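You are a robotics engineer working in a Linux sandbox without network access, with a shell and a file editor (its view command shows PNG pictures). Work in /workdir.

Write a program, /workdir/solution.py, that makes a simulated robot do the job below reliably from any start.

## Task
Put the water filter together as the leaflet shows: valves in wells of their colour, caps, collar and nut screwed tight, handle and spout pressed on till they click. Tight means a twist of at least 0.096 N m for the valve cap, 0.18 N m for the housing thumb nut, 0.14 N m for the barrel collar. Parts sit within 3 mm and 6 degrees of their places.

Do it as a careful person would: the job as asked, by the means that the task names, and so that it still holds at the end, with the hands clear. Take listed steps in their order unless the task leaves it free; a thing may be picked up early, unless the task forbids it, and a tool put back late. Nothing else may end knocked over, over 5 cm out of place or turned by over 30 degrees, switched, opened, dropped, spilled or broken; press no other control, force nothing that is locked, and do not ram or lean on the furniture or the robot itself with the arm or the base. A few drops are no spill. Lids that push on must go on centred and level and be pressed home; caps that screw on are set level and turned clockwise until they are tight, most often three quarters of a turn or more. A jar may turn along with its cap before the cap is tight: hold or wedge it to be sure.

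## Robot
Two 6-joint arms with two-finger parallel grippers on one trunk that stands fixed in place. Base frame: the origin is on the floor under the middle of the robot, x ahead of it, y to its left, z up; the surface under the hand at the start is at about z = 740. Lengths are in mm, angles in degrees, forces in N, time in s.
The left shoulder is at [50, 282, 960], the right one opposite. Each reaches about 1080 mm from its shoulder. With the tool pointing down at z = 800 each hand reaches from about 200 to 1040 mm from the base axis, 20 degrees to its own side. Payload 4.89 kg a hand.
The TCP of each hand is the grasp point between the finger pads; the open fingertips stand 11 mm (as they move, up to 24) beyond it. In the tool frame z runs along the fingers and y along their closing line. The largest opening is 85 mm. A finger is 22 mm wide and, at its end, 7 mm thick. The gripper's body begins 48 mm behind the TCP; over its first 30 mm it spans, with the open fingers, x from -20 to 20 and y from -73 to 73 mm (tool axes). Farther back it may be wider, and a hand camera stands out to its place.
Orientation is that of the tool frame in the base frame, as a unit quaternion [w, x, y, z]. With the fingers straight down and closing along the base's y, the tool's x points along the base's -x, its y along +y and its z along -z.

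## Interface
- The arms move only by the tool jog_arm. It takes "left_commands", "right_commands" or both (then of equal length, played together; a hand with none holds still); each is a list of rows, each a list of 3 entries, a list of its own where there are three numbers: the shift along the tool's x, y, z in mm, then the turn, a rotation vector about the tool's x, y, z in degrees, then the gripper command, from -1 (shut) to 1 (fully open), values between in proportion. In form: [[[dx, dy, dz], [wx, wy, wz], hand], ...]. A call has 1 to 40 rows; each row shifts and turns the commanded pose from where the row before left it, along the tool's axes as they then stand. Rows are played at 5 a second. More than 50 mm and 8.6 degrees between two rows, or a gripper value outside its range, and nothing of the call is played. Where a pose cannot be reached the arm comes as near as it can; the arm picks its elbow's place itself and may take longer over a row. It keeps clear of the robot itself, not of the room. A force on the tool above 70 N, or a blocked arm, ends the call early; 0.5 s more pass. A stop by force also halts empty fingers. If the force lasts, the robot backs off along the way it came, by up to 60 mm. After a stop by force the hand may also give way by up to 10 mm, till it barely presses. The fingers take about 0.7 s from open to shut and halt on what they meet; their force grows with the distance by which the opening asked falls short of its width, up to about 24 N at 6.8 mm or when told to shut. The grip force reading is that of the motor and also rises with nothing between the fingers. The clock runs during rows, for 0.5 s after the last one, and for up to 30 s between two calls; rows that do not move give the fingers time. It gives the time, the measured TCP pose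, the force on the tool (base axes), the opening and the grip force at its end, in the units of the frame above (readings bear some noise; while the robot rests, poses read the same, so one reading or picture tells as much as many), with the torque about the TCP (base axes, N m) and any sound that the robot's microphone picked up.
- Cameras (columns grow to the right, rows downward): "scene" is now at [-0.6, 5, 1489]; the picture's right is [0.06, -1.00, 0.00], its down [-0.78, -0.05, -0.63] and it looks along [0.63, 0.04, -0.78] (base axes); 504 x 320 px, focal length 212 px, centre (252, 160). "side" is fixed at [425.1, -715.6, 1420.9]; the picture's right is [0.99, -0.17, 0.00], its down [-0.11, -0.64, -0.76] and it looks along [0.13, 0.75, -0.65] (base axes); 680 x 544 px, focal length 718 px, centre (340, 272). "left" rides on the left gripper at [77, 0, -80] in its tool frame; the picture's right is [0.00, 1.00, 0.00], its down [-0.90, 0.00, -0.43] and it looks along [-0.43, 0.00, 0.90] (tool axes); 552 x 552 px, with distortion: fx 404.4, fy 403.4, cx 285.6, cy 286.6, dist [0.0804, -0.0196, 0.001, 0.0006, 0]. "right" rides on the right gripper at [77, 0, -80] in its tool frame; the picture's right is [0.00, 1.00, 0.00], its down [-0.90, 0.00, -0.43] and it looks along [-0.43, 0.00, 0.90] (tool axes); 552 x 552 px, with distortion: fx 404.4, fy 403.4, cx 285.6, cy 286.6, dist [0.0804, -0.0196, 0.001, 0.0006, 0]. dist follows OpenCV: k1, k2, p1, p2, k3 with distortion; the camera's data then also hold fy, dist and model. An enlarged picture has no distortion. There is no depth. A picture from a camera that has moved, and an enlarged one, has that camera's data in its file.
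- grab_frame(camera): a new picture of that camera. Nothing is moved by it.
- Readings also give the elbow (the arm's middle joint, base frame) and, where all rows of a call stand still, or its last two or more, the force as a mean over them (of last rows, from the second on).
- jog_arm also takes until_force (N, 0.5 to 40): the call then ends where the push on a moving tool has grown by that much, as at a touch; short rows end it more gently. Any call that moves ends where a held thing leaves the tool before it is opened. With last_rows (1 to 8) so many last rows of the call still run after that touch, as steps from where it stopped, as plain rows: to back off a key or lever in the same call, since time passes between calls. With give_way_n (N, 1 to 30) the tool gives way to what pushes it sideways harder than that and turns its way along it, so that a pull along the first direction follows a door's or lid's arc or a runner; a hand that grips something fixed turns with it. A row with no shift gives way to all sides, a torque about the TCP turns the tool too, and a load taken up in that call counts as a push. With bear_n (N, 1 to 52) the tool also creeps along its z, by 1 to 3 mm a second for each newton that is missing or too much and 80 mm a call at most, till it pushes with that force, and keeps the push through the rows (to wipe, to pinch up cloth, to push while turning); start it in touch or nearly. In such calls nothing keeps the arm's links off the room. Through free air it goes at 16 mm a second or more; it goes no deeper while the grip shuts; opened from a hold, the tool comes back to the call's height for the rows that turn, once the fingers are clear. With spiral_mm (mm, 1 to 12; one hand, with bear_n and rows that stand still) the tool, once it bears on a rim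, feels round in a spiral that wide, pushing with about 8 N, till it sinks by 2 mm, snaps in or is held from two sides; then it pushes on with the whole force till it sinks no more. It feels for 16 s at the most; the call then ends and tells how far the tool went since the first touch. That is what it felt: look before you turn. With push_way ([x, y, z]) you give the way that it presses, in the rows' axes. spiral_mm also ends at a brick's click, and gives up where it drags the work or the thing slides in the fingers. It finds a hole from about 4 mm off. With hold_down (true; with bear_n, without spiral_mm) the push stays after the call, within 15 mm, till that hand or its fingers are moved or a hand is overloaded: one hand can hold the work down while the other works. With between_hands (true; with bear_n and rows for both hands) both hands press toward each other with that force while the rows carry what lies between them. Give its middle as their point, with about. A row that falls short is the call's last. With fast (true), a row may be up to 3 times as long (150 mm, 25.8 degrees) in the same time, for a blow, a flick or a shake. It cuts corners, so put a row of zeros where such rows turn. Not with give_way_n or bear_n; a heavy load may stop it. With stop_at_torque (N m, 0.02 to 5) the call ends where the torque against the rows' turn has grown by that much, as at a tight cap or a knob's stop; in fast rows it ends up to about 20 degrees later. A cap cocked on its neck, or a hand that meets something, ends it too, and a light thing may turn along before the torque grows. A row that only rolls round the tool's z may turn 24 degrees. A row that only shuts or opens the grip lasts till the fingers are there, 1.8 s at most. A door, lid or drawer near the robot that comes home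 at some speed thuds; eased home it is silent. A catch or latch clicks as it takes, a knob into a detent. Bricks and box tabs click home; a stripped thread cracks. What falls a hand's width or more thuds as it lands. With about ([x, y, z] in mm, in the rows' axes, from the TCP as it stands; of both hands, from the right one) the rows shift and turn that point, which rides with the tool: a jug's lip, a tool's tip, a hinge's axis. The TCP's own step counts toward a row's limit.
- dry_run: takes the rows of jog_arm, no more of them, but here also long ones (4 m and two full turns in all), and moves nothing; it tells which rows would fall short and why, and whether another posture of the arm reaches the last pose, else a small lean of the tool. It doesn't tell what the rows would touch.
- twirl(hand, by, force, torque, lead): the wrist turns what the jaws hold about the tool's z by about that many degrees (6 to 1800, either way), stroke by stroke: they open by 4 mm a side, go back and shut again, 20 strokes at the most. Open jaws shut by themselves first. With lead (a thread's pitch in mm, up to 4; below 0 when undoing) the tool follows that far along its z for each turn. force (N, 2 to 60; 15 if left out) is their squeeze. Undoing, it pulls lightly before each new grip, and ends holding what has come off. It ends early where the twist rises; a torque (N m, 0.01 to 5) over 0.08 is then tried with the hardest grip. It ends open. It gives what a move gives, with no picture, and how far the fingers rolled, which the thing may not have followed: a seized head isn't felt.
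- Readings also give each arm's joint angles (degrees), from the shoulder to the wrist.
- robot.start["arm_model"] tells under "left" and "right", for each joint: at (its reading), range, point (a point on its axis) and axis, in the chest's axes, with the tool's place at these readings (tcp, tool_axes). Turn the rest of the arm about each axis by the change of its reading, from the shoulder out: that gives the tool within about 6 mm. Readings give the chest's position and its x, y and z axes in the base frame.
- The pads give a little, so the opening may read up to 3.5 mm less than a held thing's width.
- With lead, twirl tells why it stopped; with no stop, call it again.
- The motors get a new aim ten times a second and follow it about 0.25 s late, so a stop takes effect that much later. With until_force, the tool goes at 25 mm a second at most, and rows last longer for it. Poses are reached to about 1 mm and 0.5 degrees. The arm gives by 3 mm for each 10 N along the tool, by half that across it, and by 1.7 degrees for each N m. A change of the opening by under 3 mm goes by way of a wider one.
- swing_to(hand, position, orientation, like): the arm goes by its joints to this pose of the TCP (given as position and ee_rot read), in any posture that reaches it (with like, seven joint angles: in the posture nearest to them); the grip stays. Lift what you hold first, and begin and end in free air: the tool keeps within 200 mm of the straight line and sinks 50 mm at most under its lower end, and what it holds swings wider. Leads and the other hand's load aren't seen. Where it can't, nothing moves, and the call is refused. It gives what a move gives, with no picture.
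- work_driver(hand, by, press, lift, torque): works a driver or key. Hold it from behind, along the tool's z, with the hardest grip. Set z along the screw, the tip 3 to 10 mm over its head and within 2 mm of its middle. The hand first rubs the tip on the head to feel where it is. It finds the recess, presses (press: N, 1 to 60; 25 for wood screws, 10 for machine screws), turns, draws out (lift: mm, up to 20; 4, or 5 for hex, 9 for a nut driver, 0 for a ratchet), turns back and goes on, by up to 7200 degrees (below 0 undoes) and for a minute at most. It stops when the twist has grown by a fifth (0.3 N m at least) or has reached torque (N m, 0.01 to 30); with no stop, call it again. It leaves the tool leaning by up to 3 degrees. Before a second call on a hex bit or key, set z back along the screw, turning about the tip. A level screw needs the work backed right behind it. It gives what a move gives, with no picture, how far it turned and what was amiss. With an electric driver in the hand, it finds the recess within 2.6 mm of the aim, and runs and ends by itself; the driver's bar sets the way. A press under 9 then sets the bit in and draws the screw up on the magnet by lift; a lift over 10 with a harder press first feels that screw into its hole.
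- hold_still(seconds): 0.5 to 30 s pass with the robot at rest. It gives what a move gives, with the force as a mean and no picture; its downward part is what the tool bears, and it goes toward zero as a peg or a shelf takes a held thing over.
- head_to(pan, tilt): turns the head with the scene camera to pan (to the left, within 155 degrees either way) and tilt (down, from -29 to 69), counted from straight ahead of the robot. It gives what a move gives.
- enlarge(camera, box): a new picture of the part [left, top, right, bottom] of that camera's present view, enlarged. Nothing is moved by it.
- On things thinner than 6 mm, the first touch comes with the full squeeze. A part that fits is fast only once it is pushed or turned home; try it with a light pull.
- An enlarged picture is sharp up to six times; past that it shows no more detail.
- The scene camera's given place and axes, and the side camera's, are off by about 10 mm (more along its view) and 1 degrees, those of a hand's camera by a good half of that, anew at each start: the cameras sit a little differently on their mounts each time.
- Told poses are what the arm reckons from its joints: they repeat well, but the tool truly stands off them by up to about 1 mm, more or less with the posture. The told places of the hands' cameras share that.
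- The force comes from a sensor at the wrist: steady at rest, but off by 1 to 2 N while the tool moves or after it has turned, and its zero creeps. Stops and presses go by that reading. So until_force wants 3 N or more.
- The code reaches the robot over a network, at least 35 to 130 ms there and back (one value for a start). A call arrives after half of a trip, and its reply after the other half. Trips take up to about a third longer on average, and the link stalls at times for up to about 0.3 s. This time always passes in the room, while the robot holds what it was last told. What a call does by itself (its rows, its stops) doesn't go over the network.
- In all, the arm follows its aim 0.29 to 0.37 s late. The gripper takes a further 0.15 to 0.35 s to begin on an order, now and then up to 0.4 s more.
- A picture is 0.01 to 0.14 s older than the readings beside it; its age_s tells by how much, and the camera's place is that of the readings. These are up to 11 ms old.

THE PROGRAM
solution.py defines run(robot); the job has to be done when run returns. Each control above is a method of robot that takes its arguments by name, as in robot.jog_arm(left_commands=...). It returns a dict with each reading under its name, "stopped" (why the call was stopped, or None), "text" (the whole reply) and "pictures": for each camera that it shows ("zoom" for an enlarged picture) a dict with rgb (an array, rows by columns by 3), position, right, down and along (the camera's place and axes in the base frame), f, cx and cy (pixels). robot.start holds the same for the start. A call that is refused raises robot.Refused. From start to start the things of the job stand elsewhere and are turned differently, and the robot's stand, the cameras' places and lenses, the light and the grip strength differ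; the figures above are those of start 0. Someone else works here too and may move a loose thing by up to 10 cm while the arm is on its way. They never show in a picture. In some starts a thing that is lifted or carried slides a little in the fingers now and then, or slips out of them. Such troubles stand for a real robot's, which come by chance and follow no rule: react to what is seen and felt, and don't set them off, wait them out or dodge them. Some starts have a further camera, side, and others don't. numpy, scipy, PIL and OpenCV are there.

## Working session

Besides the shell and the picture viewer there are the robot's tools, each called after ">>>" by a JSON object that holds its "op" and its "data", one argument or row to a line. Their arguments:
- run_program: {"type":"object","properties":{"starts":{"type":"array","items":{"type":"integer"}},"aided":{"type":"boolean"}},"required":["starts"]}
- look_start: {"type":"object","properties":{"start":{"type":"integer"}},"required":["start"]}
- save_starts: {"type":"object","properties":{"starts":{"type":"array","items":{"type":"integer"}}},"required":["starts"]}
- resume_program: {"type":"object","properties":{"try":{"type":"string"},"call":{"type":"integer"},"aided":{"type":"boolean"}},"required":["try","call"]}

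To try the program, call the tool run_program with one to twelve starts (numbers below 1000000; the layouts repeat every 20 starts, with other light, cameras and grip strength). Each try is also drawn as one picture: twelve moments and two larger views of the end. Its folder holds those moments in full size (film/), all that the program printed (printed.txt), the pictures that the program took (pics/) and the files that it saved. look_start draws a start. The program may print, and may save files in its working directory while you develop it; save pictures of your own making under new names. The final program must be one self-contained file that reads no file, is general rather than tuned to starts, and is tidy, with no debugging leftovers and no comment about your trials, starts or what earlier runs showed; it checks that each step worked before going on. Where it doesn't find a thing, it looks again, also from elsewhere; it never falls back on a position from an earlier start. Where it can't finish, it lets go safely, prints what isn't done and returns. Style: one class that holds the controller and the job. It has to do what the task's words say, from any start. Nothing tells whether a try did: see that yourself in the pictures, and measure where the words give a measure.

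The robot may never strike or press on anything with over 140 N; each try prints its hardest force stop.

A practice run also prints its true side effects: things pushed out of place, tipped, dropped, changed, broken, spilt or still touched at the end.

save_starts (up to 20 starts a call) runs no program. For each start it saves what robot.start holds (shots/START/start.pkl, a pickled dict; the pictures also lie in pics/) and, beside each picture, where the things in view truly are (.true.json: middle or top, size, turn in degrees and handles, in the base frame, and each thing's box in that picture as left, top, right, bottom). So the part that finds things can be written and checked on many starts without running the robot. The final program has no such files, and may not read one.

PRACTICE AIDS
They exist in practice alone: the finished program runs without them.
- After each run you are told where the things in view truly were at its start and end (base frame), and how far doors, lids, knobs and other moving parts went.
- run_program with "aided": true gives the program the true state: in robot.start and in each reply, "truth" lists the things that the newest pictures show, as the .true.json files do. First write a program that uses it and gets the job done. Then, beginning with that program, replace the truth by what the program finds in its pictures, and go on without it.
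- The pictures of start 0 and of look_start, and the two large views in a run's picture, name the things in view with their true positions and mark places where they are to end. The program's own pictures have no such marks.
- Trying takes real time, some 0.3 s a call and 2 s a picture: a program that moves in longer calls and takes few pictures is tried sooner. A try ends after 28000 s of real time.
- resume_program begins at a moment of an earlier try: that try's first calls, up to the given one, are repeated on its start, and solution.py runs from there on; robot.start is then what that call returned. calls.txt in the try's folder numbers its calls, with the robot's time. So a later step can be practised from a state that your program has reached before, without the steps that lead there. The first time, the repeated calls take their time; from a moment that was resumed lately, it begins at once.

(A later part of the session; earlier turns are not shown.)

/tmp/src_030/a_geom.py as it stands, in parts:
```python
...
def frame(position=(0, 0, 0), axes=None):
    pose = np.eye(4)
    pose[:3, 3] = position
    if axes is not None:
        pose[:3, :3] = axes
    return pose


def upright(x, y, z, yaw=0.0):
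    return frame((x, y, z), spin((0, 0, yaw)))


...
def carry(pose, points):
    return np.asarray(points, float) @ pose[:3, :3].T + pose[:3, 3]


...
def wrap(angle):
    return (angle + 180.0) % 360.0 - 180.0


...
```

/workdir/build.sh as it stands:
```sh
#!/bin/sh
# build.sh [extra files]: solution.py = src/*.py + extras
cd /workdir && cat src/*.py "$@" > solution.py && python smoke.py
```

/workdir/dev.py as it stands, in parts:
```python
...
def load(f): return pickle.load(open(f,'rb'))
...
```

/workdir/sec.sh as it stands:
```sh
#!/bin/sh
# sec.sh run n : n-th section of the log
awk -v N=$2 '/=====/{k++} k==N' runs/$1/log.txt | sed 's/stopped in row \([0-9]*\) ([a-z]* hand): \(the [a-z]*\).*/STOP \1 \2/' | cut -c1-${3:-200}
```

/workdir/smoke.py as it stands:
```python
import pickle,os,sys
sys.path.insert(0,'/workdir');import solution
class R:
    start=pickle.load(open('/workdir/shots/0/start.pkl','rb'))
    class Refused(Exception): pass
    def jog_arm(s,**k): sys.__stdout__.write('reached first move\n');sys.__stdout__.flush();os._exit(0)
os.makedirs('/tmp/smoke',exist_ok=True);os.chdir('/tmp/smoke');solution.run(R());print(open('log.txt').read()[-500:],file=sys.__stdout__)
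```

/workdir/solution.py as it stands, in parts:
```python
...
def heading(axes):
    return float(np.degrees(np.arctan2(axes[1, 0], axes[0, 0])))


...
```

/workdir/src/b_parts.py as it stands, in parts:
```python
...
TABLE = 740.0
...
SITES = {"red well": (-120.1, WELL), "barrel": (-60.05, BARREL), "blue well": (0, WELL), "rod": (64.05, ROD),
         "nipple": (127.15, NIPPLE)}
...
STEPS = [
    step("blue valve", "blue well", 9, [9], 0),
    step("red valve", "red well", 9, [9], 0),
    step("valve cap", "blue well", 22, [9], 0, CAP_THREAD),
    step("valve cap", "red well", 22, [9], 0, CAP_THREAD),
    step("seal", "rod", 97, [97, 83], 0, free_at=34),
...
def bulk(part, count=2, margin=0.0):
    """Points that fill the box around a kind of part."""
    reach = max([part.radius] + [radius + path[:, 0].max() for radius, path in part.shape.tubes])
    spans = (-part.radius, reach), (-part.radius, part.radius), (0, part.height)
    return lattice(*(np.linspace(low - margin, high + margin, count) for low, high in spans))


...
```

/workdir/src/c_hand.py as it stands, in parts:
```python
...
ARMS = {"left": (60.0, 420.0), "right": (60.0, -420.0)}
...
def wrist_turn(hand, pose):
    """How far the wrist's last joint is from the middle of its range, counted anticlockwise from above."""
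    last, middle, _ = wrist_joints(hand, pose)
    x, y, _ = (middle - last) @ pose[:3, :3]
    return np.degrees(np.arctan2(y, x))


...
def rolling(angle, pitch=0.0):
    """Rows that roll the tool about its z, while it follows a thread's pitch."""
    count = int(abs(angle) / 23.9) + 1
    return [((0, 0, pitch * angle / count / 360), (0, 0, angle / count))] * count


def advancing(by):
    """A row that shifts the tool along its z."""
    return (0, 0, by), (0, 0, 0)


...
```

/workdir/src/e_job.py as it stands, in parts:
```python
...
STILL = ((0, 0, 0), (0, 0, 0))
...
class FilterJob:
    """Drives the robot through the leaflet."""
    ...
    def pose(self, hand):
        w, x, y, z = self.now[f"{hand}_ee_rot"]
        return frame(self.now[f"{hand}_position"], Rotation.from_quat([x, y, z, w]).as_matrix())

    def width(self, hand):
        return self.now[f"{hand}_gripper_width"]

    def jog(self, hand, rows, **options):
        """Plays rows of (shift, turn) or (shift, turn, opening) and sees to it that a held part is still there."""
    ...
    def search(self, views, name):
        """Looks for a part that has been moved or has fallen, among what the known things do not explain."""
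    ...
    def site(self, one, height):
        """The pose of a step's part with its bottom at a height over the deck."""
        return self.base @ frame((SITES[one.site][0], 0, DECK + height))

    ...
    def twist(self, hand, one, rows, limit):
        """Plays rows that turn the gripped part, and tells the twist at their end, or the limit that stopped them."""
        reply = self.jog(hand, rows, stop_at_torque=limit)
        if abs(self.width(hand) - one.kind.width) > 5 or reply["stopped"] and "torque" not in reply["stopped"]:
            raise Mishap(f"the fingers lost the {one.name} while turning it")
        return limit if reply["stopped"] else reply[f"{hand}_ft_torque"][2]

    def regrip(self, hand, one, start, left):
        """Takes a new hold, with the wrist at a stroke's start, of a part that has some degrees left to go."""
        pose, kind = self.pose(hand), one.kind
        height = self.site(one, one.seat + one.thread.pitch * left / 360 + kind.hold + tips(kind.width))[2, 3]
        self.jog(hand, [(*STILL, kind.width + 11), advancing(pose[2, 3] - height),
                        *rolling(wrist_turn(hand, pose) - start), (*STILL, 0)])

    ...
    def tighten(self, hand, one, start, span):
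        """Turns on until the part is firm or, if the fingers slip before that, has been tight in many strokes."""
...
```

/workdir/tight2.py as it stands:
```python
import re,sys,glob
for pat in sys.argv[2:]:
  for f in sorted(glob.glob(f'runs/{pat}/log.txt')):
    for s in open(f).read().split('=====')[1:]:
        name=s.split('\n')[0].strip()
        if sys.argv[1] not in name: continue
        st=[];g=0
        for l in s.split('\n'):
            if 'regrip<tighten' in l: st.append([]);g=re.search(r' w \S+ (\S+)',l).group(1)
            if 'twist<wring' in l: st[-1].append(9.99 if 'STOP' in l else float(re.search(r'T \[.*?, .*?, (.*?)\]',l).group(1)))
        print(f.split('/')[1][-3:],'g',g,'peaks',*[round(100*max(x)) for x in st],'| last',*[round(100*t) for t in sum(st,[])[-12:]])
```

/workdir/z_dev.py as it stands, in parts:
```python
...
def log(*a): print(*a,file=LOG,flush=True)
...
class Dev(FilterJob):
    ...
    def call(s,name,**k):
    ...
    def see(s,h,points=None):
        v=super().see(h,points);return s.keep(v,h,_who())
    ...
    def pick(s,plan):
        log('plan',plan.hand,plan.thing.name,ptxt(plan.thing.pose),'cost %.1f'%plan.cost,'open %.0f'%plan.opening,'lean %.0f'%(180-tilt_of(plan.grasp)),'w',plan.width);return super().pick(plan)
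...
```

```bash
cd /workdir; for k in nut cap collar; do python tight2.py $k '031_*'; echo; done; grep -h heard runs/031_*/log.txt | sed 's/.*heard/heard/' | cut -c1-60 | sort | uniq -c; ./sec.sh 031_start239 2 | grep -i "inspect"
```

```text
220 g 33.1 peaks 15 32 39 43 43 43 44 47 | last 39 44 31 32 30 29 26 22 19 11 8 47
221 g 28.9 peaks 17 37 38 41 41 39 41 40 42 | last 42 33 32 29 29 24 23 20 17 9 18 24
222 g 32.4 peaks 21 44 46 | last 43 33 25 27 22 18 1 30 32 39 40 46
223 g 22.0 peaks 19 35 32 29 34 32 34 31 34 | last 26 20 16 18 15 10 1 24 30 29 27 24
224 g 34.3 peaks 17 28 43 42 39 41 42 44 45 | last 16 7 12 34 41 45 33 35 32 27 26 21
225 g 30.5 peaks 15 36 43 42 42 40 44 42 43 | last 32 28 31 24 24 23 18 12 6 29 43 38
226 g 22.7 peaks 17 30 36 33 33 32 32 32 33 | last 31 28 27 23 21 21 18 12 7 0 25 33
227 g 25.6 peaks 15 32 35 37 39 39 39 39 39 | last 19 13 0 29 38 38 34 33 28 27 25 26
228 g 42.0 peaks 19 41 55 | last 40 34 32 32 27 23 21 11 28 37 44 55
229 g 44.8 peaks 21 57 | last 31 33 34 38 36 43 44 44 41 42 45 57
230 g 38.7 peaks 19 46 | last 26 31 25 33 39 37 41 38 39 40 45 46
239 g 30.0 peaks 17 36 41 41 40 42 41 41 40 | last 40 34 31 33 26 26 22 20 16 10 8 28

220 g 32.5 peaks 37 | last 6 8 10 12 14 16 15 18 19 17 18 37
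220 g 32.2 peaks 32 | last 6 10 10 12 12 17 18 15 18 19 25 32
221 g 29.4 peaks 33 | last 12 15 16 17 19 17 18 23 23 17 16 33
221 g 29.3 peaks 48 | last 5 8 10 13 13 15 15 17 17 18 18 48
222 g 33.1 peaks 55 | last 7 8 8 13 13 14 16 14 16 17 21 55
222 g 33.2 peaks 30 | last 4 6 12 12 14 13 15 17 17 18 17 30
223 g 21.7 peaks 31 | last 5 9 10 12 12 16 15 17 18 18 16 31
223 g 21.7 peaks 34 | last 4 7 11 13 14 10 10 19 11 16 17 34
224 g 33.2 peaks 36 | last 8 11 13 12 15 17 17 16 16 19 17 36
224 g 33.5 peaks 50 | last 3 6 9 10 14 14 12 15 18 20 18 50
225 g 30.9 peaks 21 46 | last 9 9 13 14 17 17 16 14 17 21 20 46
225 g 30.4 peaks 26 | last 6 4 11 12 14 14 16 16 19 17 19 26
226 g 22.4 peaks 28 | last 5 8 13 14 14 16 15 16 18 16 17 28
226 g 22.7 peaks 37 | last 19 18 19 21 22 21 18 14 14 21 23 37
227 g 26.1 peaks 38 | last 2 8 5 12 13 14 15 20 16 17 19 38
227 g 25.7 peaks 34 | last 6 7 7 13 12 15 17 14 20 16 17 34
228 g 41.8 peaks 30 | last 5 7 10 11 13 14 15 16 18 18 18 30
228 g 41.9 peaks 63 | last 5 6 12 12 13 17 17 19 18 19 17 63
229 g 44.8 peaks 71 | last 5 10 10 13 13 14 15 17 17 17 18 71
229 g 44.7 peaks 38 | last 1 6 9 10 12 15 11 18 21 18 17 38
230 g 39.2 peaks 48 | last 1 6 8 9 14 14 15 18 18 18 18 48
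230 g 38.7 peaks 40 | last 5 7 11 11 12 14 15 17 17 19 18 40
239 g 29.9 peaks 42 | last 3 3 1 7 9 14 7 7 19 16 18 42
239 g 30.2 peaks 28 | last 6 4 14 10 11 14 18 16 19 17 17 28

220 g 32.5 peaks 76 | last 8 10 15 16 18 20 24 23 25 25 25 76
221 g 28.5 peaks 37 | last 4 10 13 18 19 22 22 23 22 22 33 37
222 g 32.8 peaks 88 | last 6 11 17 17 20 18 23 26 27 23 23 88
223 g 21.5 peaks 40 | last 3 6 10 14 17 17 22 20 19 27 20 40
224 g 34.0 peaks 54 | last 2 4 5 11 14 19 21 19 25 24 25 54
225 g 30.4 peaks 44 | last 5 8 10 16 16 20 21 22 25 23 27 44
226 g 22.7 peaks 42 | last 8 11 15 18 18 20 23 24 25 22 24 42
227 g 25.4 peaks 66 | last 1 4 8 8 14 18 19 22 8 22 5 66
228 g 41.1 peaks 79 | last 5 7 10 13 17 20 20 24 25 26 25 79
229 g 44.7 peaks 97 | last 7 13 16 17 20 18 22 25 26 24 23 97
230 g 38.6 peaks 47 | last 7 11 15 16 18 20 22 25 24 26 15 47
239 g 29.7 peaks 70 | last 8 9 19 16 19 21 19 24 25 24 25 70

      6 heard: snap
      1 heard: snap | stopped in row 11 (left hand): the force on th
      2 heard: snap | stopped in row 11 (right hand): the force on t
      4 heard: snap | stopped in row 12 (left hand): the force on th
      3 heard: snap | stopped in row 12 (right hand): the force on t
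      2 heard: snap | stopped in row 14 (left hand): the force on th
      1 heard: snap | stopped in row 14 (right hand): the force on t
      1 heard: snap | stopped in row 2 (right hand): it sank and bea
      3 heard: snap | stopped in row 6 (left hand): the force on the
      1 heard: snap | stopped in row 6 (right hand): the force on th
  pic 27 inspect
  fit inspect [-0.41  0.11  0.   -0.    0.    0.05] m 0.78 sh 0.63
  fit inspect [ 0.16  0.1  -0.2  -0.    0.    0.  ] m 0.64 sh 1.00
```

View /workdir/runs/031_start239/film.png

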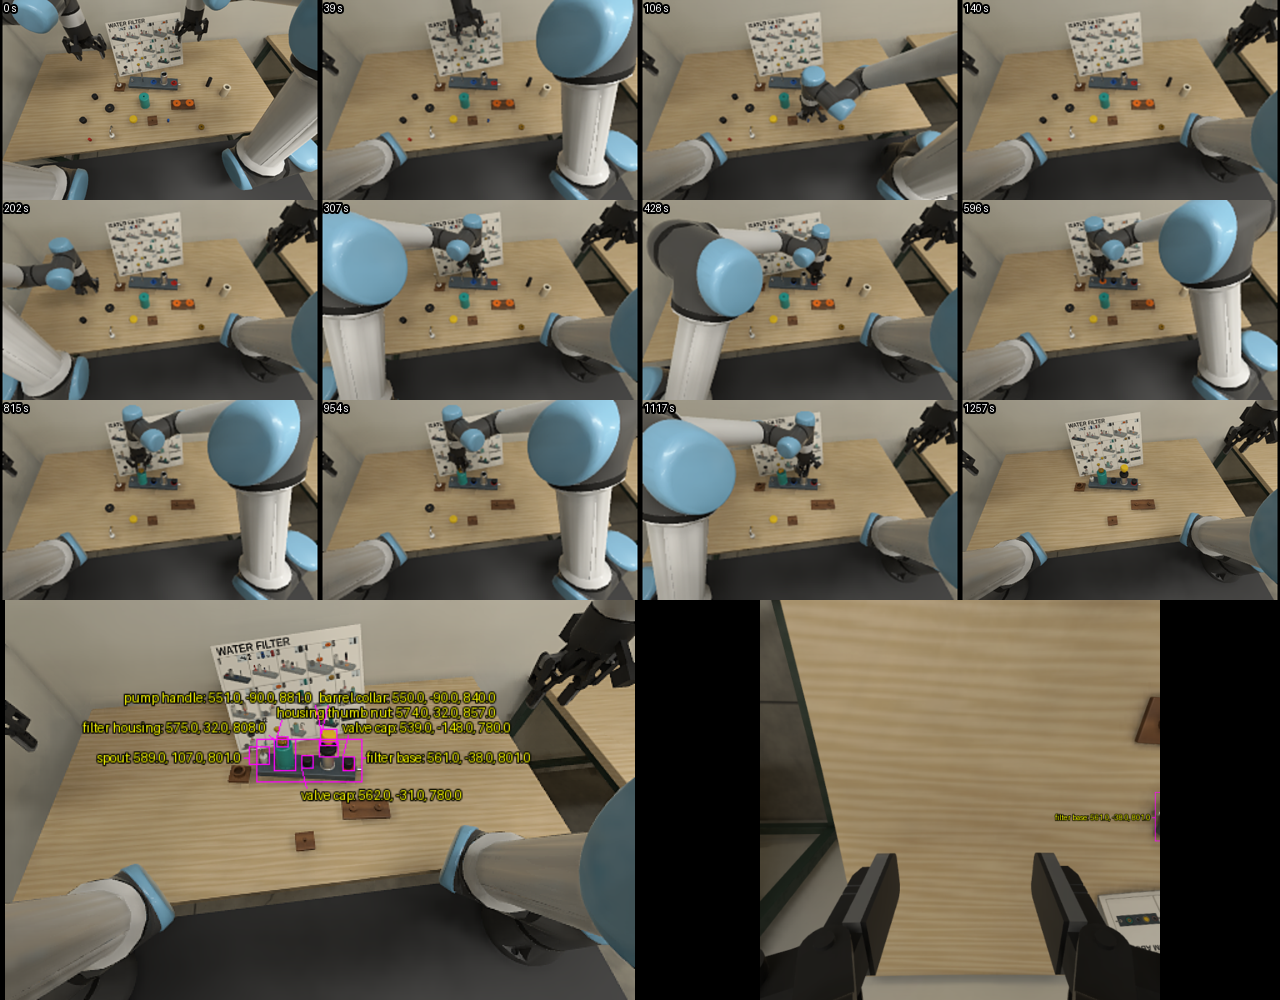

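```bash
cd /workdir && ls runs/031_start220 | grep -v pkl; cat > nutturn.py <<'E'
import glob,re,pickle,sys,numpy as np
H=lambda p:np.degrees(np.arctan2(p[1,1],p[0,1]))
T=eval(sys.argv[2])
for f in sorted(glob.glob(f'runs/{sys.argv[1]}/log.txt')):
    d=f[:-8];n=int(d[-3:])
    for s in open(f).read().split('=====')[1:]:
        if 'nut' in s.split('\n')[0] and n in T:
            a=re.findall(r'pic (\d+) pick',s)[-1];b=re.findall(r'pic (\d+) offer',s)[-1]
            A=pickle.load(open(f'{d}/{int(a):03}_pick.pkl','rb'));B=pickle.load(open(f'{d}/{int(b):03}_offer.pkl','rb'))
            y0,y1=T[n];rel=(y0-H(A['tool'])+15)%30-15
            cap=y0+H(B['tool'])-H(A['tool'])
            print(n,'rel %.0f'%rel,'past %.0f'%((cap-y1+90)%360-90),'aligned %.0f'%((cap-rel-y1+90)%360-90),re.findall(r'grip<pick.* w (\S+ \S+)',s)[-1])
E
python nutturn.py '031_*' '{220:(-63,81),221:(3,-35),222:(-172,98),223:(26,-28),224:(70,-43),226:(89,34),227:(-68,-136),228:(84,33),229:(165,142),230:(69,-31),239:(-151,147)}'
```

```text
calls.txt
film
film.png
log.txt
pics
printed.txt
solution.py
220 rel 7 past 87 aligned 80 29.6 32.9
221 rel 13 past 89 aligned 77 29.2 28.7
222 rel -2 past 69 aligned 70 30.0 32.8
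223 rel -14 past 79 aligned 93 29.3 22.0
224 rel -0 past 90 aligned 90 30.0 33.9
226 rel -11 past 80 aligned 91 29.2 22.3
227 rel -8 past 87 aligned 95 29.4 25.9
228 rel 4 past 74 aligned 70 29.9 41.5
229 rel 15 past 70 aligned 56 28.8 44.9
230 rel 9 past 66 aligned 57 29.7 38.7
239 rel -11 past 91 aligned 102 29.3 28.9
```

```bash
cd /workdir && cat runs/030_start215/p.txt; ls runs/030_start215; for d in runs/024* runs/026* runs/027*; do echo $d; head -c 2500 $d/p.txt; done
```

```text
-120 [-120.    0.] ([850.0, 865.0], [766.0, 850.0]) [0.01, 0.01, 0.01, 0.01, 0.0] 30.0 []
-90 [-90.   0.] ([850.0, 865.0], [766.0, 850.0]) [0.02, 0.01, 0.0, 0.01, 0.0] 30.0 []
-60 [-60.   0.] ([850.0, 865.0], [766.0, 850.0]) [0.02, 0.01, 0.01, 0.01, 0.01] 30.0 []
-30 [-30.   0.] ([850.0, 865.0], [766.0, 850.0]) [0.04, 0.01, 0.01, 0.01, 0.0] 30.0 []
-10 [-10.   0.] ([850.0, 865.0], [766.0, 850.0]) [0.12, 0.04, 0.03, 0.02, 0.01] 30.0 []
0 [0. 1.] ([850.0, 865.0], [766.0, 850.0]) [0.16, 0.07, 0.05, 0.04, 0.02] 30.0 []
15 [15.  2.] ([850.0, 865.0], [766.0, 850.0]) [0.17, 0.06, 0.05, 0.05, 0.04] 30.0 []
30 [30.  2.] ([850.0, 865.0], [766.0, 850.0]) [0.18, 0.07, 0.06, 0.05, 0.05] 30.0 []
40 [40.  3.] ([850.0, 865.0], [766.0, 850.0]) [0.24, 0.06, 0.07, 0.03, -0.04] 30.0 []
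50 [43.  5.] ([850.0, 865.0], [766.0, 850.0]) [0.18, 0.09, -0.01, -0.05, -0.01] 29.7 []
60 [61.  7.] ([850.0, 865.0], [766.0, 850.0]) [0.39, 0.16, 0.12, 0.11, 0.12] 29.1 []
70 [59.  6.] ([850.0, 865.0], [766.0, 850.0]) [0.02, -0.14, -0.05, -0.07, -0.11] 29.1 []
80 [67. 12.] ([850.0, 865.0], [766.0, 850.0]) [0.23, 0.06, -0.06, 0.02, -0.06] 30.0 []
90 [72. 15.] ([850.0, 865.0], [766.0, 850.0]) [0.21, 0.01, -0.06, -0.05, -0.08] 30.0 []
100 [76. 18.] ([850.0, 865.0], [766.0, 850.0]) [0.18, 0.14, 0.09, 0.01, -0.06] 30.0 []
120 [80. 21.] ([850.0, 865.0], [766.0, 850.0]) [0.21, 0.12, -0.01, 0.02, -0.09] 30.0 []
a-120.pkl
a-30.pkl
a-60.pkl
a-90.pkl
a0.pkl
a30.pkl
a61.pkl
a72.pkl
a80.pkl
calls.txt
film
film.png
p.txt
pics
printed.txt
solution.py
runs/024_start215
capture [-90.0, -27.0, 169.0]
1860 [-90.0, -27.0, 169.0] [-90.0, -27.0, -131.0]
1560 [-90.0, -27.0, -131.0] [-90.0, -27.0, -71.0]
1260 [-90.0, -27.0, -71.0] [-90.0, -27.0, -11.0]
960 [-90.0, -27.0, -11.0] [-90.0, -27.0, 49.0]
660 [-90.0, -27.0, 49.0] [-90.0, -27.0, 109.0]
360 [-90.0, -27.0, 109.0] [-90.0, -27.0, 170.0]
60 [-90.0, -27.0, 170.0] [-90.0, -27.0, -130.0]
40 [-90.0, -27.0, -130.0] [-90.0, -27.0, -150.0]
0 [-90.0, -27.0, -150.0] [-90.0, -29.0, 167.0] [0.02, 0.03, 0.02, 0.07, 0.04, 0.07, 0.07, 0.05, 0.07, 0.07, 0.06, 0.05, 0.08, 0.11, 0.09] [0.5, -0.5, -0.1]
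0 [-90.0, -29.0, 167.0] [-90.0, -34.0, 122.0] [0.07, 0.09, 0.11, 0.08, 0.11, 0.13, 0.09, 0.11, 0.13, 0.12, 0.16, 0.15, 0.15, 0.19, 0.18] [-0.1, -0.1, -0.1]
0 [-90.0, -34.0, 122.0] [-90.0, -42.0, 95.0] [0.16, 0.26, 0.21, 0.3, 0.25, 0.3, 0.35, 0.37, 0.36, 0.36, 0.39, 0.35, 0.29, 0.3, 0.26] [1.0, 0.4, 0.0]
2 [-90.0, -42.0, 94.0] [-90.0, -46.0, 88.0] [0.41, 0.42, 0.33, 0.32, 0.32, 0.21, 0.19, 0.17, 0.1, 0.11, 0.25, 0.37, 0.45, 0.36, 0.31] [0.8, 0.3, 0.4]
2 [-90.0, -46.0, 88.0] [-90.0, -50.0, 83.0] [0.07, 0.29, 0.4, 0.39, 0.51, 0.33, 0.29, 0.3, 0.22, 0.16, 0.11, 0.04, 0.22, 0.43, 0.44] [1.7, 0.9, 0.2]
3.7 [-90.0, -50.0, 83.0] [-90.0, -52.0, 80.0] [0.08, -0.09, 0.2, 0.33, 0.38, 0.41, 0.45, 0.3, 0.32, 0.19, 0.17, 0.13, -0.03, 0.22, 0.38] [0.1, -0.2, 0.0]
3.7 [-90.0, -52.0, 79.0] [-91.0, -54.0, 77.0] [0.12, 0.08, -0.09, 0.09, 0.31, 0.4, 0.46, 0.42, 0.29, 0.26, 0.26, 0.19, 0.11, 0.03, 0.23] [-1.0, -0.2, -0.1]
runs/026_start215
capture sing -27 766 808 850 t0 |  nut 169 857 865 872 t0
1860 sing -27 766 808 850 t0 |  nut -131 856 864 871 t0
1560 sing -27 766 808 850 t0 |  nut -70 855 863 870 t0
1260 sing -27 766 808 850 t0 |  nut -10 854 862 869 t0
960 sing -27 766 808 850 t0 |  nut 50 853 861 868 t0
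660 sing -27 766 808 850 t0 |  nut 110 852 860 867 t0
360 sing -27 766 808 850 t0 |  nut 170 851 859 866 t0
340 -0.01 0.0 880.3 sing -27 766 808 850 t0 |  nut 150 851 858 866 t0 []
320 0.0 0.1 880.2 sing -27 766 808 850 t0 |  nut 130 851 858 866 t0 []
300 -0.03 -0.1 880.1 sing -27 766 808 850 t0 |  nut 110 851 858 866 t0 []
280 -0.02 2.9 880.1 sing -27 766 808 850 t0 |  nut 90 851 858 866 t0 []
260 0.01 3.0 880.0 sing -27 766 808 850 t0 |  nut 70 851 858 866 t0 []
240 0.04 2.8 879.9 sing -27 766 808 850 t0 |  nut 50 851 858 866 t0 []
220 0.03 3.3 879.8 sing -27 766 808 850 t0 |  nut 30 851 858 866 t0 []
200 0.02 3.1 879.8 sing -27 766 808 850 t0 |  nut 10 850 858 865 t0 []
180 0.02 3.4 879.7 sing -27 766 808 850 t0 |  nut -10 850 858 865 t0 []
160 0.03 3.4 879.6 sing -27 766 808 850 t0 |  nut -30 850 858 865 t0 []
140 0.02 2.6 879.6 sing -27 766 808 850 t0 |  nut -50 850 858 865 t0 []
120 0.01 3.8 879.5 sing -27 766 808 850 t0 |  nut -70 850 858 865 t0 []
100 0.03 2.8 879.4 sing -27 766 808 850 t0 |  nut -90 850 858 865 t0 []
80 0.02 2.5 879.4 sing -27 766 808 850 t0 |  nut -110 850 858 865 t0 []
60 0.02 3.6 879.3 sing -27 766 808 850 t0 |  nut -130 850 857 865 t0 []
50 0.01 0.2 878.7 sing -27 766 808 850 t0 |  nut -140 850 857 865 t0 []
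40 0.04 0.0 878.6 sing -27 766 808 850 t0 |  nut -150 850 857 865 t0 []
30 0.03 0.3 878.6 sing -27 766 808 850 t0 |  nut -160 850 857 865 t0 []
20 0.06 -0.2 878.6 sing -27 766 808 850 t0 |  nut -170 850 857 865 t0 []
10 0.06 0.2 878.5 sing -27 766 808 850 t0 |  nut 180 850 857 865 t0 []
0 0.07 0.1 878.5 sing -28 766 808 850 t0 |  nut 170 850 857 865 t0 []
-10 0.08 0.3 878.5 sing -28 766 808 850 t0 |  nut 160 850 857 865 t0 []
-20 0.09 0.5 878.4 sing -28 766 808 850 t0 |  nut 150 850 857 865 t0 []
-30 0.1 -0.2 878.4 sing -28 766 808 850 t0 |  nut 140 850 857 865 t0 []
-40 0.2 1.2 878.4 sing -29 766 808 850 t0 |  nut 130 850 857 865 t0 []
-50 0.11 0.0 878.3 sing -29 766 808 850 t0 |  nut 127 850 857 865 t0 []
-60 0.14 -0.1 878.4 sing -30 766 808 850 t0 |  nut 124 850 857 865 t0 []
-65 0.15 1.1 879.4 sing -30 766 808 850 t0 |  nut 119 850 857 865 t0 []
-70 0.25 0.0 879.4 sing -31 766 808 850 t0 |  nut 115 850 857 865 t0 []
-75 0.23 0.9 879.4 sing -31 766runs/027_start215
capture sing -76 740 782 823 t0 |  nut 70 857 865 872 t0
1860 sing -76 740 782 823 t0 |  nut 129 856 864 871 t0
1560 sing -76 740 782 823 t0 |  nut -171 855 863 870 t0
1260 sing -76 740 782 823 t0 |  nut -113 854 862 869 t0
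960 sing -76 740 782 823 t0 |  nut -54 853 861 868 t0
660 sing -76 740 782 823 t0 |  nut 6 852 860 867 t0
360 sing -76 740 782 823 t0 |  nut 65 851 859 866 t0
340 -0.01 0.3 879.6 sing -76 740 782 823 t0 |  nut 45 851 858 866 t0 []
320 0.02 0.2 879.5 sing -76 740 782 823 t0 |  nut 25 851 858 866 t0 []
300 0.0 0.3 879.4 sing -76 740 782 823 t0 |  nut 5 851 858 866 t0 []
280 -0.01 0.4 879.3 sing -76 740 782 823 t0 |  nut -15 851 858 866 t0 []
260 0.0 0.1 879.3 sing -76 740 782 823 t0 |  nut -35 851 858 866 t0 []
240 -0.01 0.2 879.4 sing -76 740 782 823 t0 |  nut -55 851 858 866 t0 []
220 0.01 0.6 879.3 sing -76 740 782 823 t0 |  nut -75 851 858 866 t0 []
200 0.01 0.4 879.3 sing -76 740 782 823 t0 |  nut -95 850 858 865 t0 []
180 0.01 -0.1 879.2 sing -76 740 782 823 t0 |  nut -115 850 858 865 t0 []
160 0.01 1.1 879.1 sing -76 740 782 823 t0 |  nut -135 850 858 865 t0 []
140 0.02 0.3 878.9 sing -76 740 782 823 t0 |  nut -155 850 858 865 t0 []
120 0.03 1.6 878.8 sing -76 740 782 823 t0 |  nut -175 850 858 865 t0 []
100 0.01 -0.1 878.7 sing -76 740 782 823 t0 |  nut 165 850 858 865 t0 []
80 0.03 0.1 878.6 sing -76 740 782 823 t0 |  nut 145 850 858 865 t0 []
60 0.03 0.6 878.6 sing -76 740 782 823 t0 |  nut 125 850 857 865 t0 []
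50 0.01 0.1 878.0 sing -76 740 782 823 t0 |  nut 115 850 857 865 t0 []
40 0.04 -0.5 878.0 sing -76 740 782 823 t0 |  nut 105 850 857 865 t0 []
30 0.04 0.5 877.9 sing -76 740 782 823 t0 |  nut 95 850 857 865 t0 []
20 0.14 0.2 877.9 sing -76 740 782 823 t0 |  nut 85 850 857 865 t0 []
10 0.22 0.4 877.9 sing -76 740 782 823 t0 |  nut 75 850 857 865 t0 []
0 0.57 0.2 877.8 sing -76 740 782 823 t0 |  nut 70 850 857 865 t0 []
-10 0.24 -0.5 878.0 sing -76 740 782 823 t0 |  nut 70 850 857 865 t0 []
-20 -0.02 0.1 877.9 sing -76 740 782 823 t0 |  nut 70 850 857 865 t0 []
-30 0.62 0.6 877.8 sing -76 740 782 823 t0 |  nut 70 850 857 865 t0 []
-40 0.28 -0.2 877.8 sing -76 740 782 823 t0 |  nut 70 850 857 865 t0 []
-50 0.02 0.6 877.8 sing -76 740 782 823 t0 |  nut 70 850 857 865 t0 []
-60 0.63 -0.4 877.7 sing -76 740 782 823 t0 |  nut 69 850 857 865 t0 []
-65 0.38 0.1 879.0 sing -76 740 782 823 t0 |  nut 70 850 857 865 t0 []
-70 0.27 0.3 878.9 sing -76 740 782 823 t0 |  nut 70 850 857 865 t0 []
-75 0.16 -0.2 878.9 sing -76 740 782 823 t
```

```bash
cd /workdir && ./build.sh && python - <<'E'
import pickle,numpy as np,cv2
from solution import *
ims=[]
for a in (-120,-90,-60,-30,0,30,61,72,80):
    v=pickle.load(open(f'runs/030_start215/a{a}.pkl','rb'));print(a,v['rgb'].shape,v['f'],v['tool'][:3,3],heading(v['tool']),v['centre'])
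    ims.append(cv2.resize(np.uint8(v['rgb']),(420,420)))
cv2.imwrite('v/nuts.png',np.vstack([np.hstack(ims[i:i+3]) for i in (0,3,6)])[...,::-1])
E
```

```text
reached first move
-120 (552, 552, 3) 1373.9 [605.6 -95.8 878.1] -11.021964872446752 [2.859e+02 2.000e-01]
-90 (552, 552, 3) 1382.2 [605.8 -95.7 879.3] -11.136059190375093 [284.3   3.6]
-60 (552, 552, 3) 1382.2 [605.9 -95.7 879.2] -11.250007749972548 [2.843e+02 1.000e-01]
-30 (552, 552, 3) 1373.9 [605.8 -95.7 878.9] -11.363911276800346 [285.9   3.6]
0 (552, 552, 3) 1373.9 [605.9 -95.8 878.8] -11.478185594900333 [2.859e+02 2.000e-01]
30 (552, 552, 3) 1382.2 [605.7 -95.9 879.8] -11.478185594900333 [287.6   6.9]
61 (552, 552, 3) 1373.9 [605.8 -95.5 878.8] -11.706194220936277 [282.5   3.6]
72 (552, 552, 3) 1365.7 [605.7 -96.1 878.6] -11.705993139978098 [287.4   3.7]
80 (552, 552, 3) 1373.9 [606.1 -96.1 879. ] -11.478084699156806 [2.859e+02 2.000e-01]
```

View /workdir/v/nuts.png

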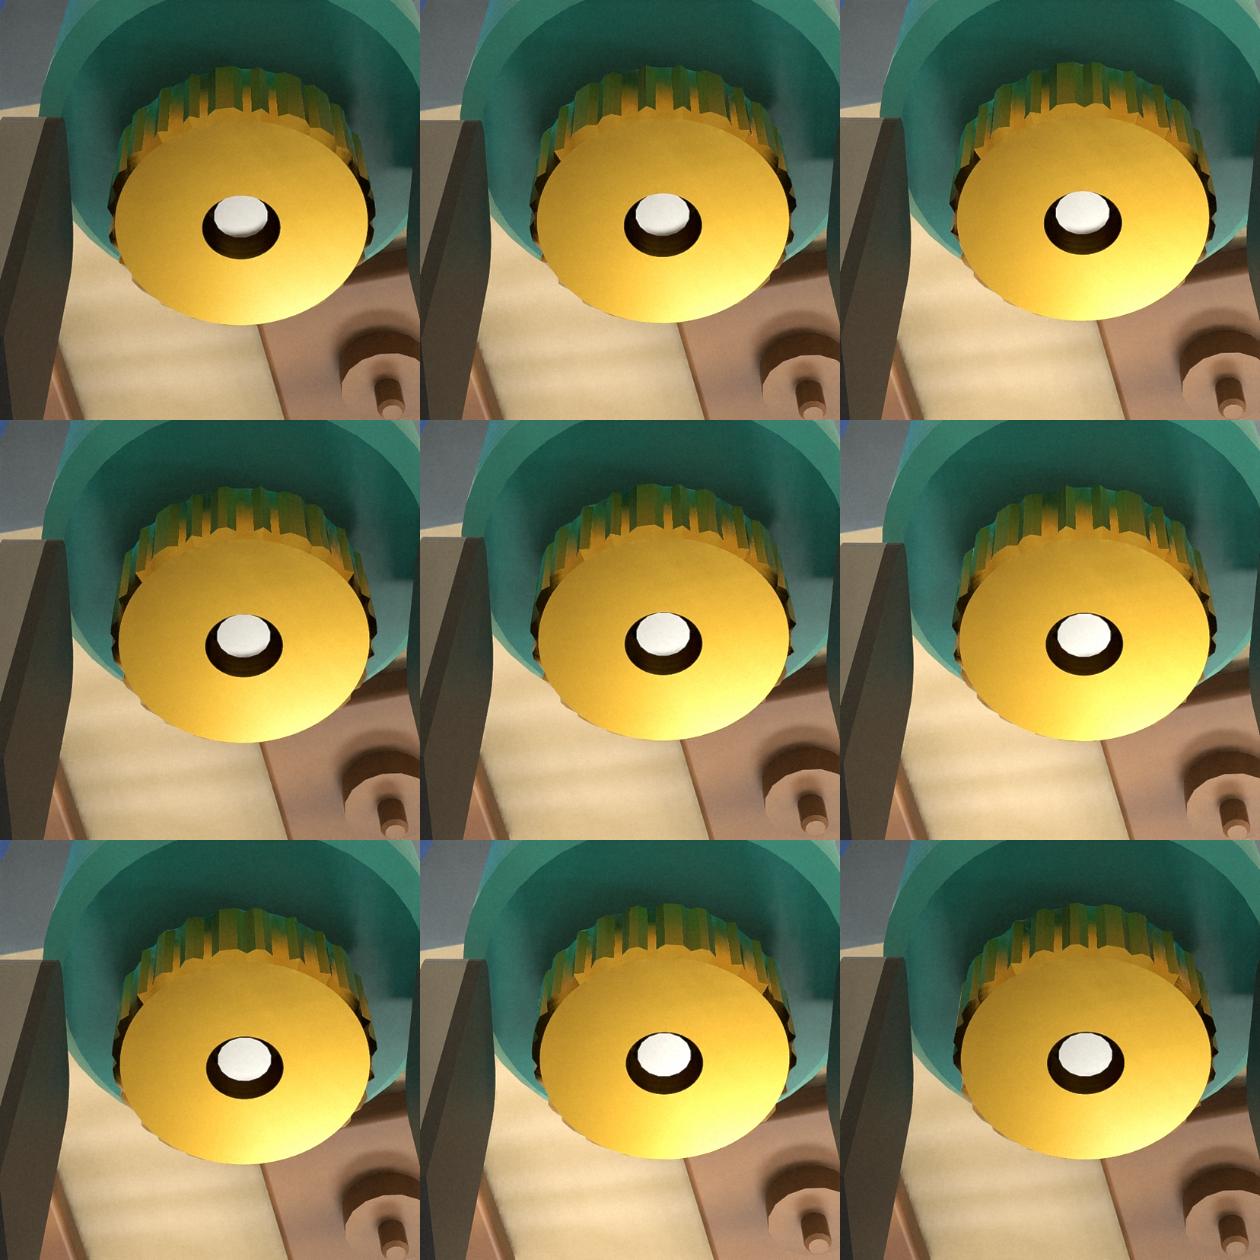

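```bash
cd /workdir && cat > nutdepth.py <<'E'
import pickle,numpy as np,cv2,glob,sys,re
from scipy.ndimage import map_coordinates,gaussian_filter
np.set_printoptions(precision=2,suppress=True)
def edge(ch,c,r0,r1,angs,sign):
    P=[]
    for a in np.radians(angs):
        r=np.arange(r0,r1,.25);d=np.array([np.cos(a),.82*np.sin(a)]);p=c+r[:,None]*d
        g=sign*np.gradient(map_coordinates(ch,p[:,::-1].T,order=3));k=g.argmax();w=np.clip(g-.5*g[k],0,None)*(abs(np.arange(len(g))-k)<12)
        P.append(c+(r@w/w.sum())*d)
    return np.float32(P)
for f in sorted(glob.glob(sys.argv[1]+'/a*.pkl'),key=lambda f:float(re.search(r'a(-?\d+)[^/]*$',f).group(1))):
    v=pickle.load(open(f,'rb'));im=np.float32(v['rgb']);B=gaussian_filter(im[...,2],1);R=gaussian_filter(im[...,0],1)
    m=(B>170)[230:340,250:380];y,x=np.nonzero(m);c=np.array([x.mean()+250,y.mean()+230])
    rod=edge(B,c,20,48,np.r_[-25:26:3,155:206:3,200:341:4],-1);rodfar=edge(B,c,20,48,np.r_[60:121:3],-1)
    hole=edge(R-B,c+(0,14),38,62,np.r_[-30:211:3],1)
    e=cv2.fitEllipse(hole);e2=cv2.fitEllipse(np.vstack([rod,rodfar]))
    near=edge(B,c,20,48,np.r_[240:301:3],-1)
    holefar=edge(R-B,c+(0,14),38,62,np.r_[60:121:3],1)
    print(f.split('/')[-1],np.array(e[0])-e2[0],np.array(e[1]),np.array(e2[1]),'far gap %.2f near gap %.2f'%(holefar[:,1].mean()-rodfar[:,1].mean(),holefar[:,1].mean()-near[:,1].mean()))
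E
python nutdepth.py runs/030_start215
```

```text
a-120.pkl [ 0.43 15.02] [ 83.08 102.54] [55.45 71.19] far gap 27.90 near gap 80.45
a-90.pkl [ 0.53 14.51] [ 83.12 102.27] [56.14 70.88] far gap 27.20 near gap 80.54
a-60.pkl [ 0.58 13.86] [ 83.13 102.36] [56.66 70.74] far gap 26.42 near gap 80.35
a-30.pkl [ 0.56 13.21] [ 82.53 101.78] [56.69 70.28] far gap 25.56 near gap 79.46
a0.pkl [ 0.46 12.46] [ 82.48 101.71] [56.51 70.41] far gap 24.94 near gap 78.67
a30.pkl [ 0.34 11.65] [ 82.44 101.53] [56.79 70.19] far gap 24.06 near gap 78.02
a61.pkl [ 0.42 11.24] [ 82.18 101.47] [56.8  70.12] far gap 23.58 near gap 77.58
a72.pkl [ 0.25 11.03] [ 81.9  101.24] [56.61 70.01] far gap 23.34 near gap 77.14
a80.pkl [ 0.41 10.96] [ 82.04 101.54] [56.82 70.19] far gap 23.25 near gap 77.26
```

```bash
cd /workdir && tail -3 runs/029_start215/calls.txt; head -3 runs/029_start215/calls.txt; cat > z_nut.py <<'E'

def P(*a,**k): print(*a,file=open('p.txt','a'),**k)
BARE=False
def run(robot):
    robot.start['pictures']={x:robot.grab_frame(camera=x)['pictures'][x] for x in ARMS};s=FilterJob(robot)
    s.h=h=min(ARMS,key=lambda h:s.pose(h)[2,3]);p=s.pose(h)
    one=STEPS[9]
    def yaw():
        t={x['name']:x for x in robot.grab_frame(camera=h)['truth']};b=t['filter base']
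        return t[one.name]['yaw']-b['yaw']
    s.base=upright(p[0,3],p[1,3],TABLE,-90)@frame((-SITES[one.site][0],0,0));s.opening[h]=41
    y0=yaw()
    Y=lambda:wrap(y0-yaw())
    def pic(tag=''):
        a=Y()
        for k,w in enumerate((-30,150)):
            s.jog(h,[(*STILL,41),*rolling(wrist_turn(h,s.pose(h))-w),STILL])
            v=s.see(h,carry(s.site(one,84),bulk(one.kind,margin=4)));pickle.dump(vars(v),open(f'a{a:.0f}_{tag}{k}.pkl','wb'))
    if BARE:
        s.tighten(h,one,150,300);pic()
        for k in range(3):
            s.regrip(h,one,100,0);s.jog(h,rolling(-30));pic()
        return
    left=2160;start,span=150,300
    while left>160:
        s.regrip(h,one,start,left)
        s.twist(h,one,[advancing(2.5),*rolling(min(span,left-150),1.25),STILL,advancing(-2.5)],.6);left-=start-wrist_turn(h,s.pose(h))
    T=lambda r:r[h+'_ft_torque'][2]
    def flat(): s.regrip(h,one,start-15-Y()%30,0)
    def relax():
        flat();w=s.width(h);a=Y();t=[s.twist(h,one,rolling(2),1.) for k in range(3)]
        P('relax',a,w,t,Y(),[T(s.call('hold_still',seconds=t)) for t in (1,2,4,4)],Y(),s.width(h),s.now['time_s'])
    for goal in (-120,-60,-30,0,30,50,65,80,90,100):
        for k in range(6):
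            a=Y()
            if a>=goal-1: break
            flat();ts=[]
            for i in range(min(15,int((goal-a)/2)+1+2*(goal>40)) if goal>0 else 1):
                ts.append(s.twist(h,one,rolling(2 if goal>0 else goal-a),1.))
                if goal>40 and i>3 and s.width(h)>29.7: break
            P(goal,a,[round(100*t) for t in ts],Y(),s.now['time_s'])
        pic()
        if goal>=0: relax()
    s.jog(h,[(*STILL,41)]);pic('b')
    for k in range(4): s.call('hold_still',seconds=30)
    pic('c');relax();relax();relax()
E
./build.sh z_dev.py z_nut.py
```

```text
203 308.4 s jog_arm
204 308.5 s grab_frame
205 309.4 s jog_arm
1 2.5 s jog_arm
2 4.4 s jog_arm
3 4.4 s grab_frameTraceback (most recent call last):
  File "/workdir/smoke.py", line 7, in <module>
    os.makedirs('/tmp/smoke',exist_ok=True);os.chdir('/tmp/smoke');solution.run(R());print(open('log.txt').read()[-500:],file=sys.__stdout__)
                                                                   ~~~~~~~~~~~~^^^^^
  File "/workdir/solution.py", line 1677, in run
    robot.start['pictures']={x:robot.grab_frame(camera=x)['pictures'][x] for x in ARMS};s=FilterJob(robot)
                               ^^^^^^^^^^^^^^^^
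AttributeError: 'R' object has no attribute 'grab_frame'
```

>>> {"op": "resume_program", "data": {
  "try": "019_start215",
  "call": 327,
  "aided": true
}}

```text
start 215: the program ran to its end; ended at 1227 s after 375 calls; force stops 0; side effects: pump nut is still touched; picture: runs/032_start215/film.png
truly, at the start (base frame, mm): filter base middle [607.0, -25.0, 801.0], turned -90.0 degrees; red valve middle [414.0, 83.0, 751.0], turned 125.0 degrees; blue valve middle [490.0, -54.0, 751.0], turned 56.0 degrees; seal middle [466.0, -111.0, 760.0], turned -88.0 degrees; seal middle [469.0, -181.0, 760.0], turned -88.0 degrees; carbon core middle [598.0, 165.0, 775.0], turned -33.0 degrees; ceramic element middle [700.0, -100.0, 775.0], turned -96.0 degrees; filter housing middle [552.0, -250.0, 782.0], turned -76.0 degrees; piston middle [667.0, 218.0, 806.0], turned -73.0 degrees; valve cap middle [703.0, 67.0, 753.0], turned 129.0 degrees; valve cap middle [467.0, 227.0, 753.0], turned -151.0 degrees; housing thumb nut middle [659.0, -236.0, 747.0], turned 100.0 degrees; barrel collar middle [490.0, 162.0, 748.0], turned -171.0 degrees; pump handle middle [485.0, 82.0, 756.0], turned -179.0 degrees; spout middle [415.0, -294.0, 771.0], turned -7.0 degrees; piston stand middle [667.0, 218.0, 752.0], turned -73.0 degrees
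truly, at the end (base frame, mm): filter base middle [606.0, -26.0, 801.0], turned -91.0 degrees; filter housing middle [605.0, -97.0, 808.0], turned -64.0 degrees; piston middle [667.0, 218.0, 806.0], turned -73.0 degrees; valve cap middle [608.0, 87.0, 780.0], turned 98.0 degrees; valve cap middle [606.0, -33.0, 780.0], turned 18.0 degrees; housing thumb nut middle [605.0, -97.0, 857.0], turned 64.0 degrees; barrel collar middle [490.0, 162.0, 748.0], turned -171.0 degrees; pump handle middle [485.0, 82.0, 756.0], turned -179.0 degrees; spout middle [415.0, -294.0, 771.0], turned -7.0 degrees; seal rest middle [468.0, -146.0, 753.0], turned -88.0 degrees; spout block middle [475.0, 0.0, 751.0], turned -90.0 degrees; leaflet middle [926.0, 32.0, 873.0], turned -90.0 degrees; piston stand middle [667.0, 218.0, 752.0], turned -73.0 degrees
```

```bash
cd /workdir; cat runs/032_start215/p.txt; python nutdepth.py runs/032_start215 2>&1 | tail -40; sed -i 's/^BARE=False/BARE=True/' z_nut.py; cat src/*.py z_dev.py z_nut.py > solution.py
```

```text
-120 -151.0 [2] -119.0 717.8
-60 -119.0 [1] -60.0 727.1
-30 -60.0 [7] -30.0 735.7
0 -30.0 [13] 0.0 744.7
relax 0.0 28.8 [0.14, 0.14, 0.13] 6.0 [0.05, 0.04, 0.05, 0.03] 6.0 28.8 768.5
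30 6.0 [14, 15, 16, 16, 17, 17, 18, 20, 20, 17, 17, 20, 18] 32.0 782.4
relax 32.0 28.8 [0.2, 0.19, 0.17] 37.0 [0.07, 0.05, 0.09, 0.08] 38.0 29.1 806.8
50 38.0 [31, 30, 30, 32, 26, 29, 31, 39, 33] 55.0 817.4
relax 55.0 28.8 [0.39, 0.36, 0.36] 59.0 [0.12, 0.12, 0.1, 0.12] 59.0 29.1 841.6
65 59.0 [41, 39, 41, 42, 41, 52] 68.0 849.4
relax 68.0 28.8 [0.37, 0.45, 0.53] 70.0 [0.19, 0.16, 0.15, 0.17] 71.0 29.1 873.7
80 71.0 [39, 51, 54, 46, 43, 41, 43] 75.0 882.7
80 75.0 [41, 46, 52, 49, 42] 78.0 890.2
80 78.0 [43, 51, 51, 43] 80.0 897.0
relax 80.0 28.8 [0.37, 0.44, 0.57] 81.0 [0.24, 0.2, 0.19, 0.11] 82.0 29.1 922.5
90 82.0 [38, 43, 56, 49, 46, 43, 42] 85.0 931.4
90 85.0 [44, 48, 56, 48, 47] 87.0 939.0
90 87.0 [40, 50, 57, 48] 89.0 945.9
relax 89.0 28.8 [0.36, 0.53, 0.57] 90.0 [0.34, 0.26, 0.24, 0.23] 91.0 29.1 970.8
100 91.0 [44, 51, 60, 52, 46, 43, 38] 93.0 980.0
100 93.0 [43, 54, 62, 48, 41, 43] 95.0 988.0
100 95.0 [44, 53, 62, 49, 42] 96.0 995.5
100 96.0 [41, 45, 55, 45, 46] 98.0 1003.2
100 98.0 [44, 50, 55, 46] 99.0 1010.0
relax 99.0 28.8 [0.39, 0.49, 0.58] 100.0 [0.35, 0.26, 0.28, 0.24] 100.0 29.1 1034.6
relax 100.0 28.8 [0.36, 0.45, 0.54] 101.0 [0.28, 0.25, 0.25, 0.2] 101.0 29.1 1188.3
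relax 101.0 28.8 [0.36, 0.52, 0.61] 102.0 [0.36, 0.28, 0.26, 0.26] 102.0 29.1 1206.9
relax 102.0 28.8 [0.39, 0.48, 0.56] 103.0 [0.42, 0.31, 0.28, 0.26] 104.0 29.1 1226.4
/workdir/nutdepth.py:13: RuntimeWarning: Mean of empty slice.
  m=(B>170)[230:340,250:380];y,x=np.nonzero(m);c=np.array([x.mean()+250,y.mean()+230])
numpy/_core/_methods.py:144: RuntimeWarning: invalid value encountered in scalar divide
  ret = ret.dtype.type(ret / rcount)
/workdir/nutdepth.py:9: RuntimeWarning: invalid value encountered in scalar divide
  P.append(c+(r@w/w.sum())*d)
a-119_1.pkl [ 0.47 14.94] [ 82.68 101.91] [55.04 70.89] far gap 27.83 near gap 80.03
a-119_0.pkl [nan nan] [nan nan] [nan nan] far gap nan near gap nan
a-60_0.pkl [nan nan] [nan nan] [nan nan] far gap nan near gap nan
a-60_1.pkl [ 0.42 14.12] [ 82.34 102.23] [55.91 70.73] far gap 26.63 near gap 79.84
a-30_1.pkl [ 0.4  13.31] [ 82.49 102.  ] [56.65 70.51] far gap 25.66 near gap 79.58
a-30_0.pkl [nan nan] [nan nan] [nan nan] far gap nan near gap nan
a0_1.pkl [ 0.34 12.52] [ 82.58 102.26] [56.69 70.69] far gap 24.96 near gap 78.85
a0_0.pkl [nan nan] [nan nan] [nan nan] far gap nan near gap nan
a32_0.pkl [nan nan] [nan nan] [nan nan] far gap nan near gap nan
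a32_1.pkl [ 0.35 11.88] [ 82.21 101.8 ] [56.68 70.34] far gap 24.21 near gap 78.09
a55_1.pkl [ 0.4  11.31] [ 82.26 101.87] [56.92 70.42] far gap 23.61 near gap 77.71
a55_0.pkl [nan nan] [nan nan] [nan nan] far gap nan near gap nan
a68_1.pkl [ 0.43 11.05] [ 82.74 101.79] [56.99 70.4 ] far gap 23.57 near gap 77.75
a68_0.pkl [nan nan] [nan nan] [nan nan] far gap nan near gap nan
a80_1.pkl [ 0.39 11.02] [ 82.9  102.37] [57.1  70.87] far gap 23.57 near gap 77.87
a80_0.pkl [nan nan] [nan nan] [nan nan] far gap nan near gap nan
a89_0.pkl [nan nan] [nan nan] [nan nan] far gap nan near gap nan
a89_1.pkl [ 0.49 10.89] [ 82.28 101.73] [56.88 70.4 ] far gap 23.26 near gap 77.35
a99_1.pkl [ 0.35 10.75] [ 81.94 101.37] [56.72 70.18] far gap 23.03 near gap 76.96
a99_0.pkl [nan nan] [nan nan] [nan nan] far gap nan near gap nan
a100_b1.pkl [ 0.39 10.8 ] [ 81.8 101.6] [56.69 70.25] far gap 23.06 near gap 76.98
a100_c1.pkl [ 0.21 10.74] [ 82.1  101.41] [56.81 70.18] far gap 23.07 near gap 77.08
a100_b0.pkl [nan nan] [nan nan] [nan nan] far gap nan near gap nan
a100_c0.pkl [nan nan] [nan nan] [nan nan] far gap nan near gap nan
```

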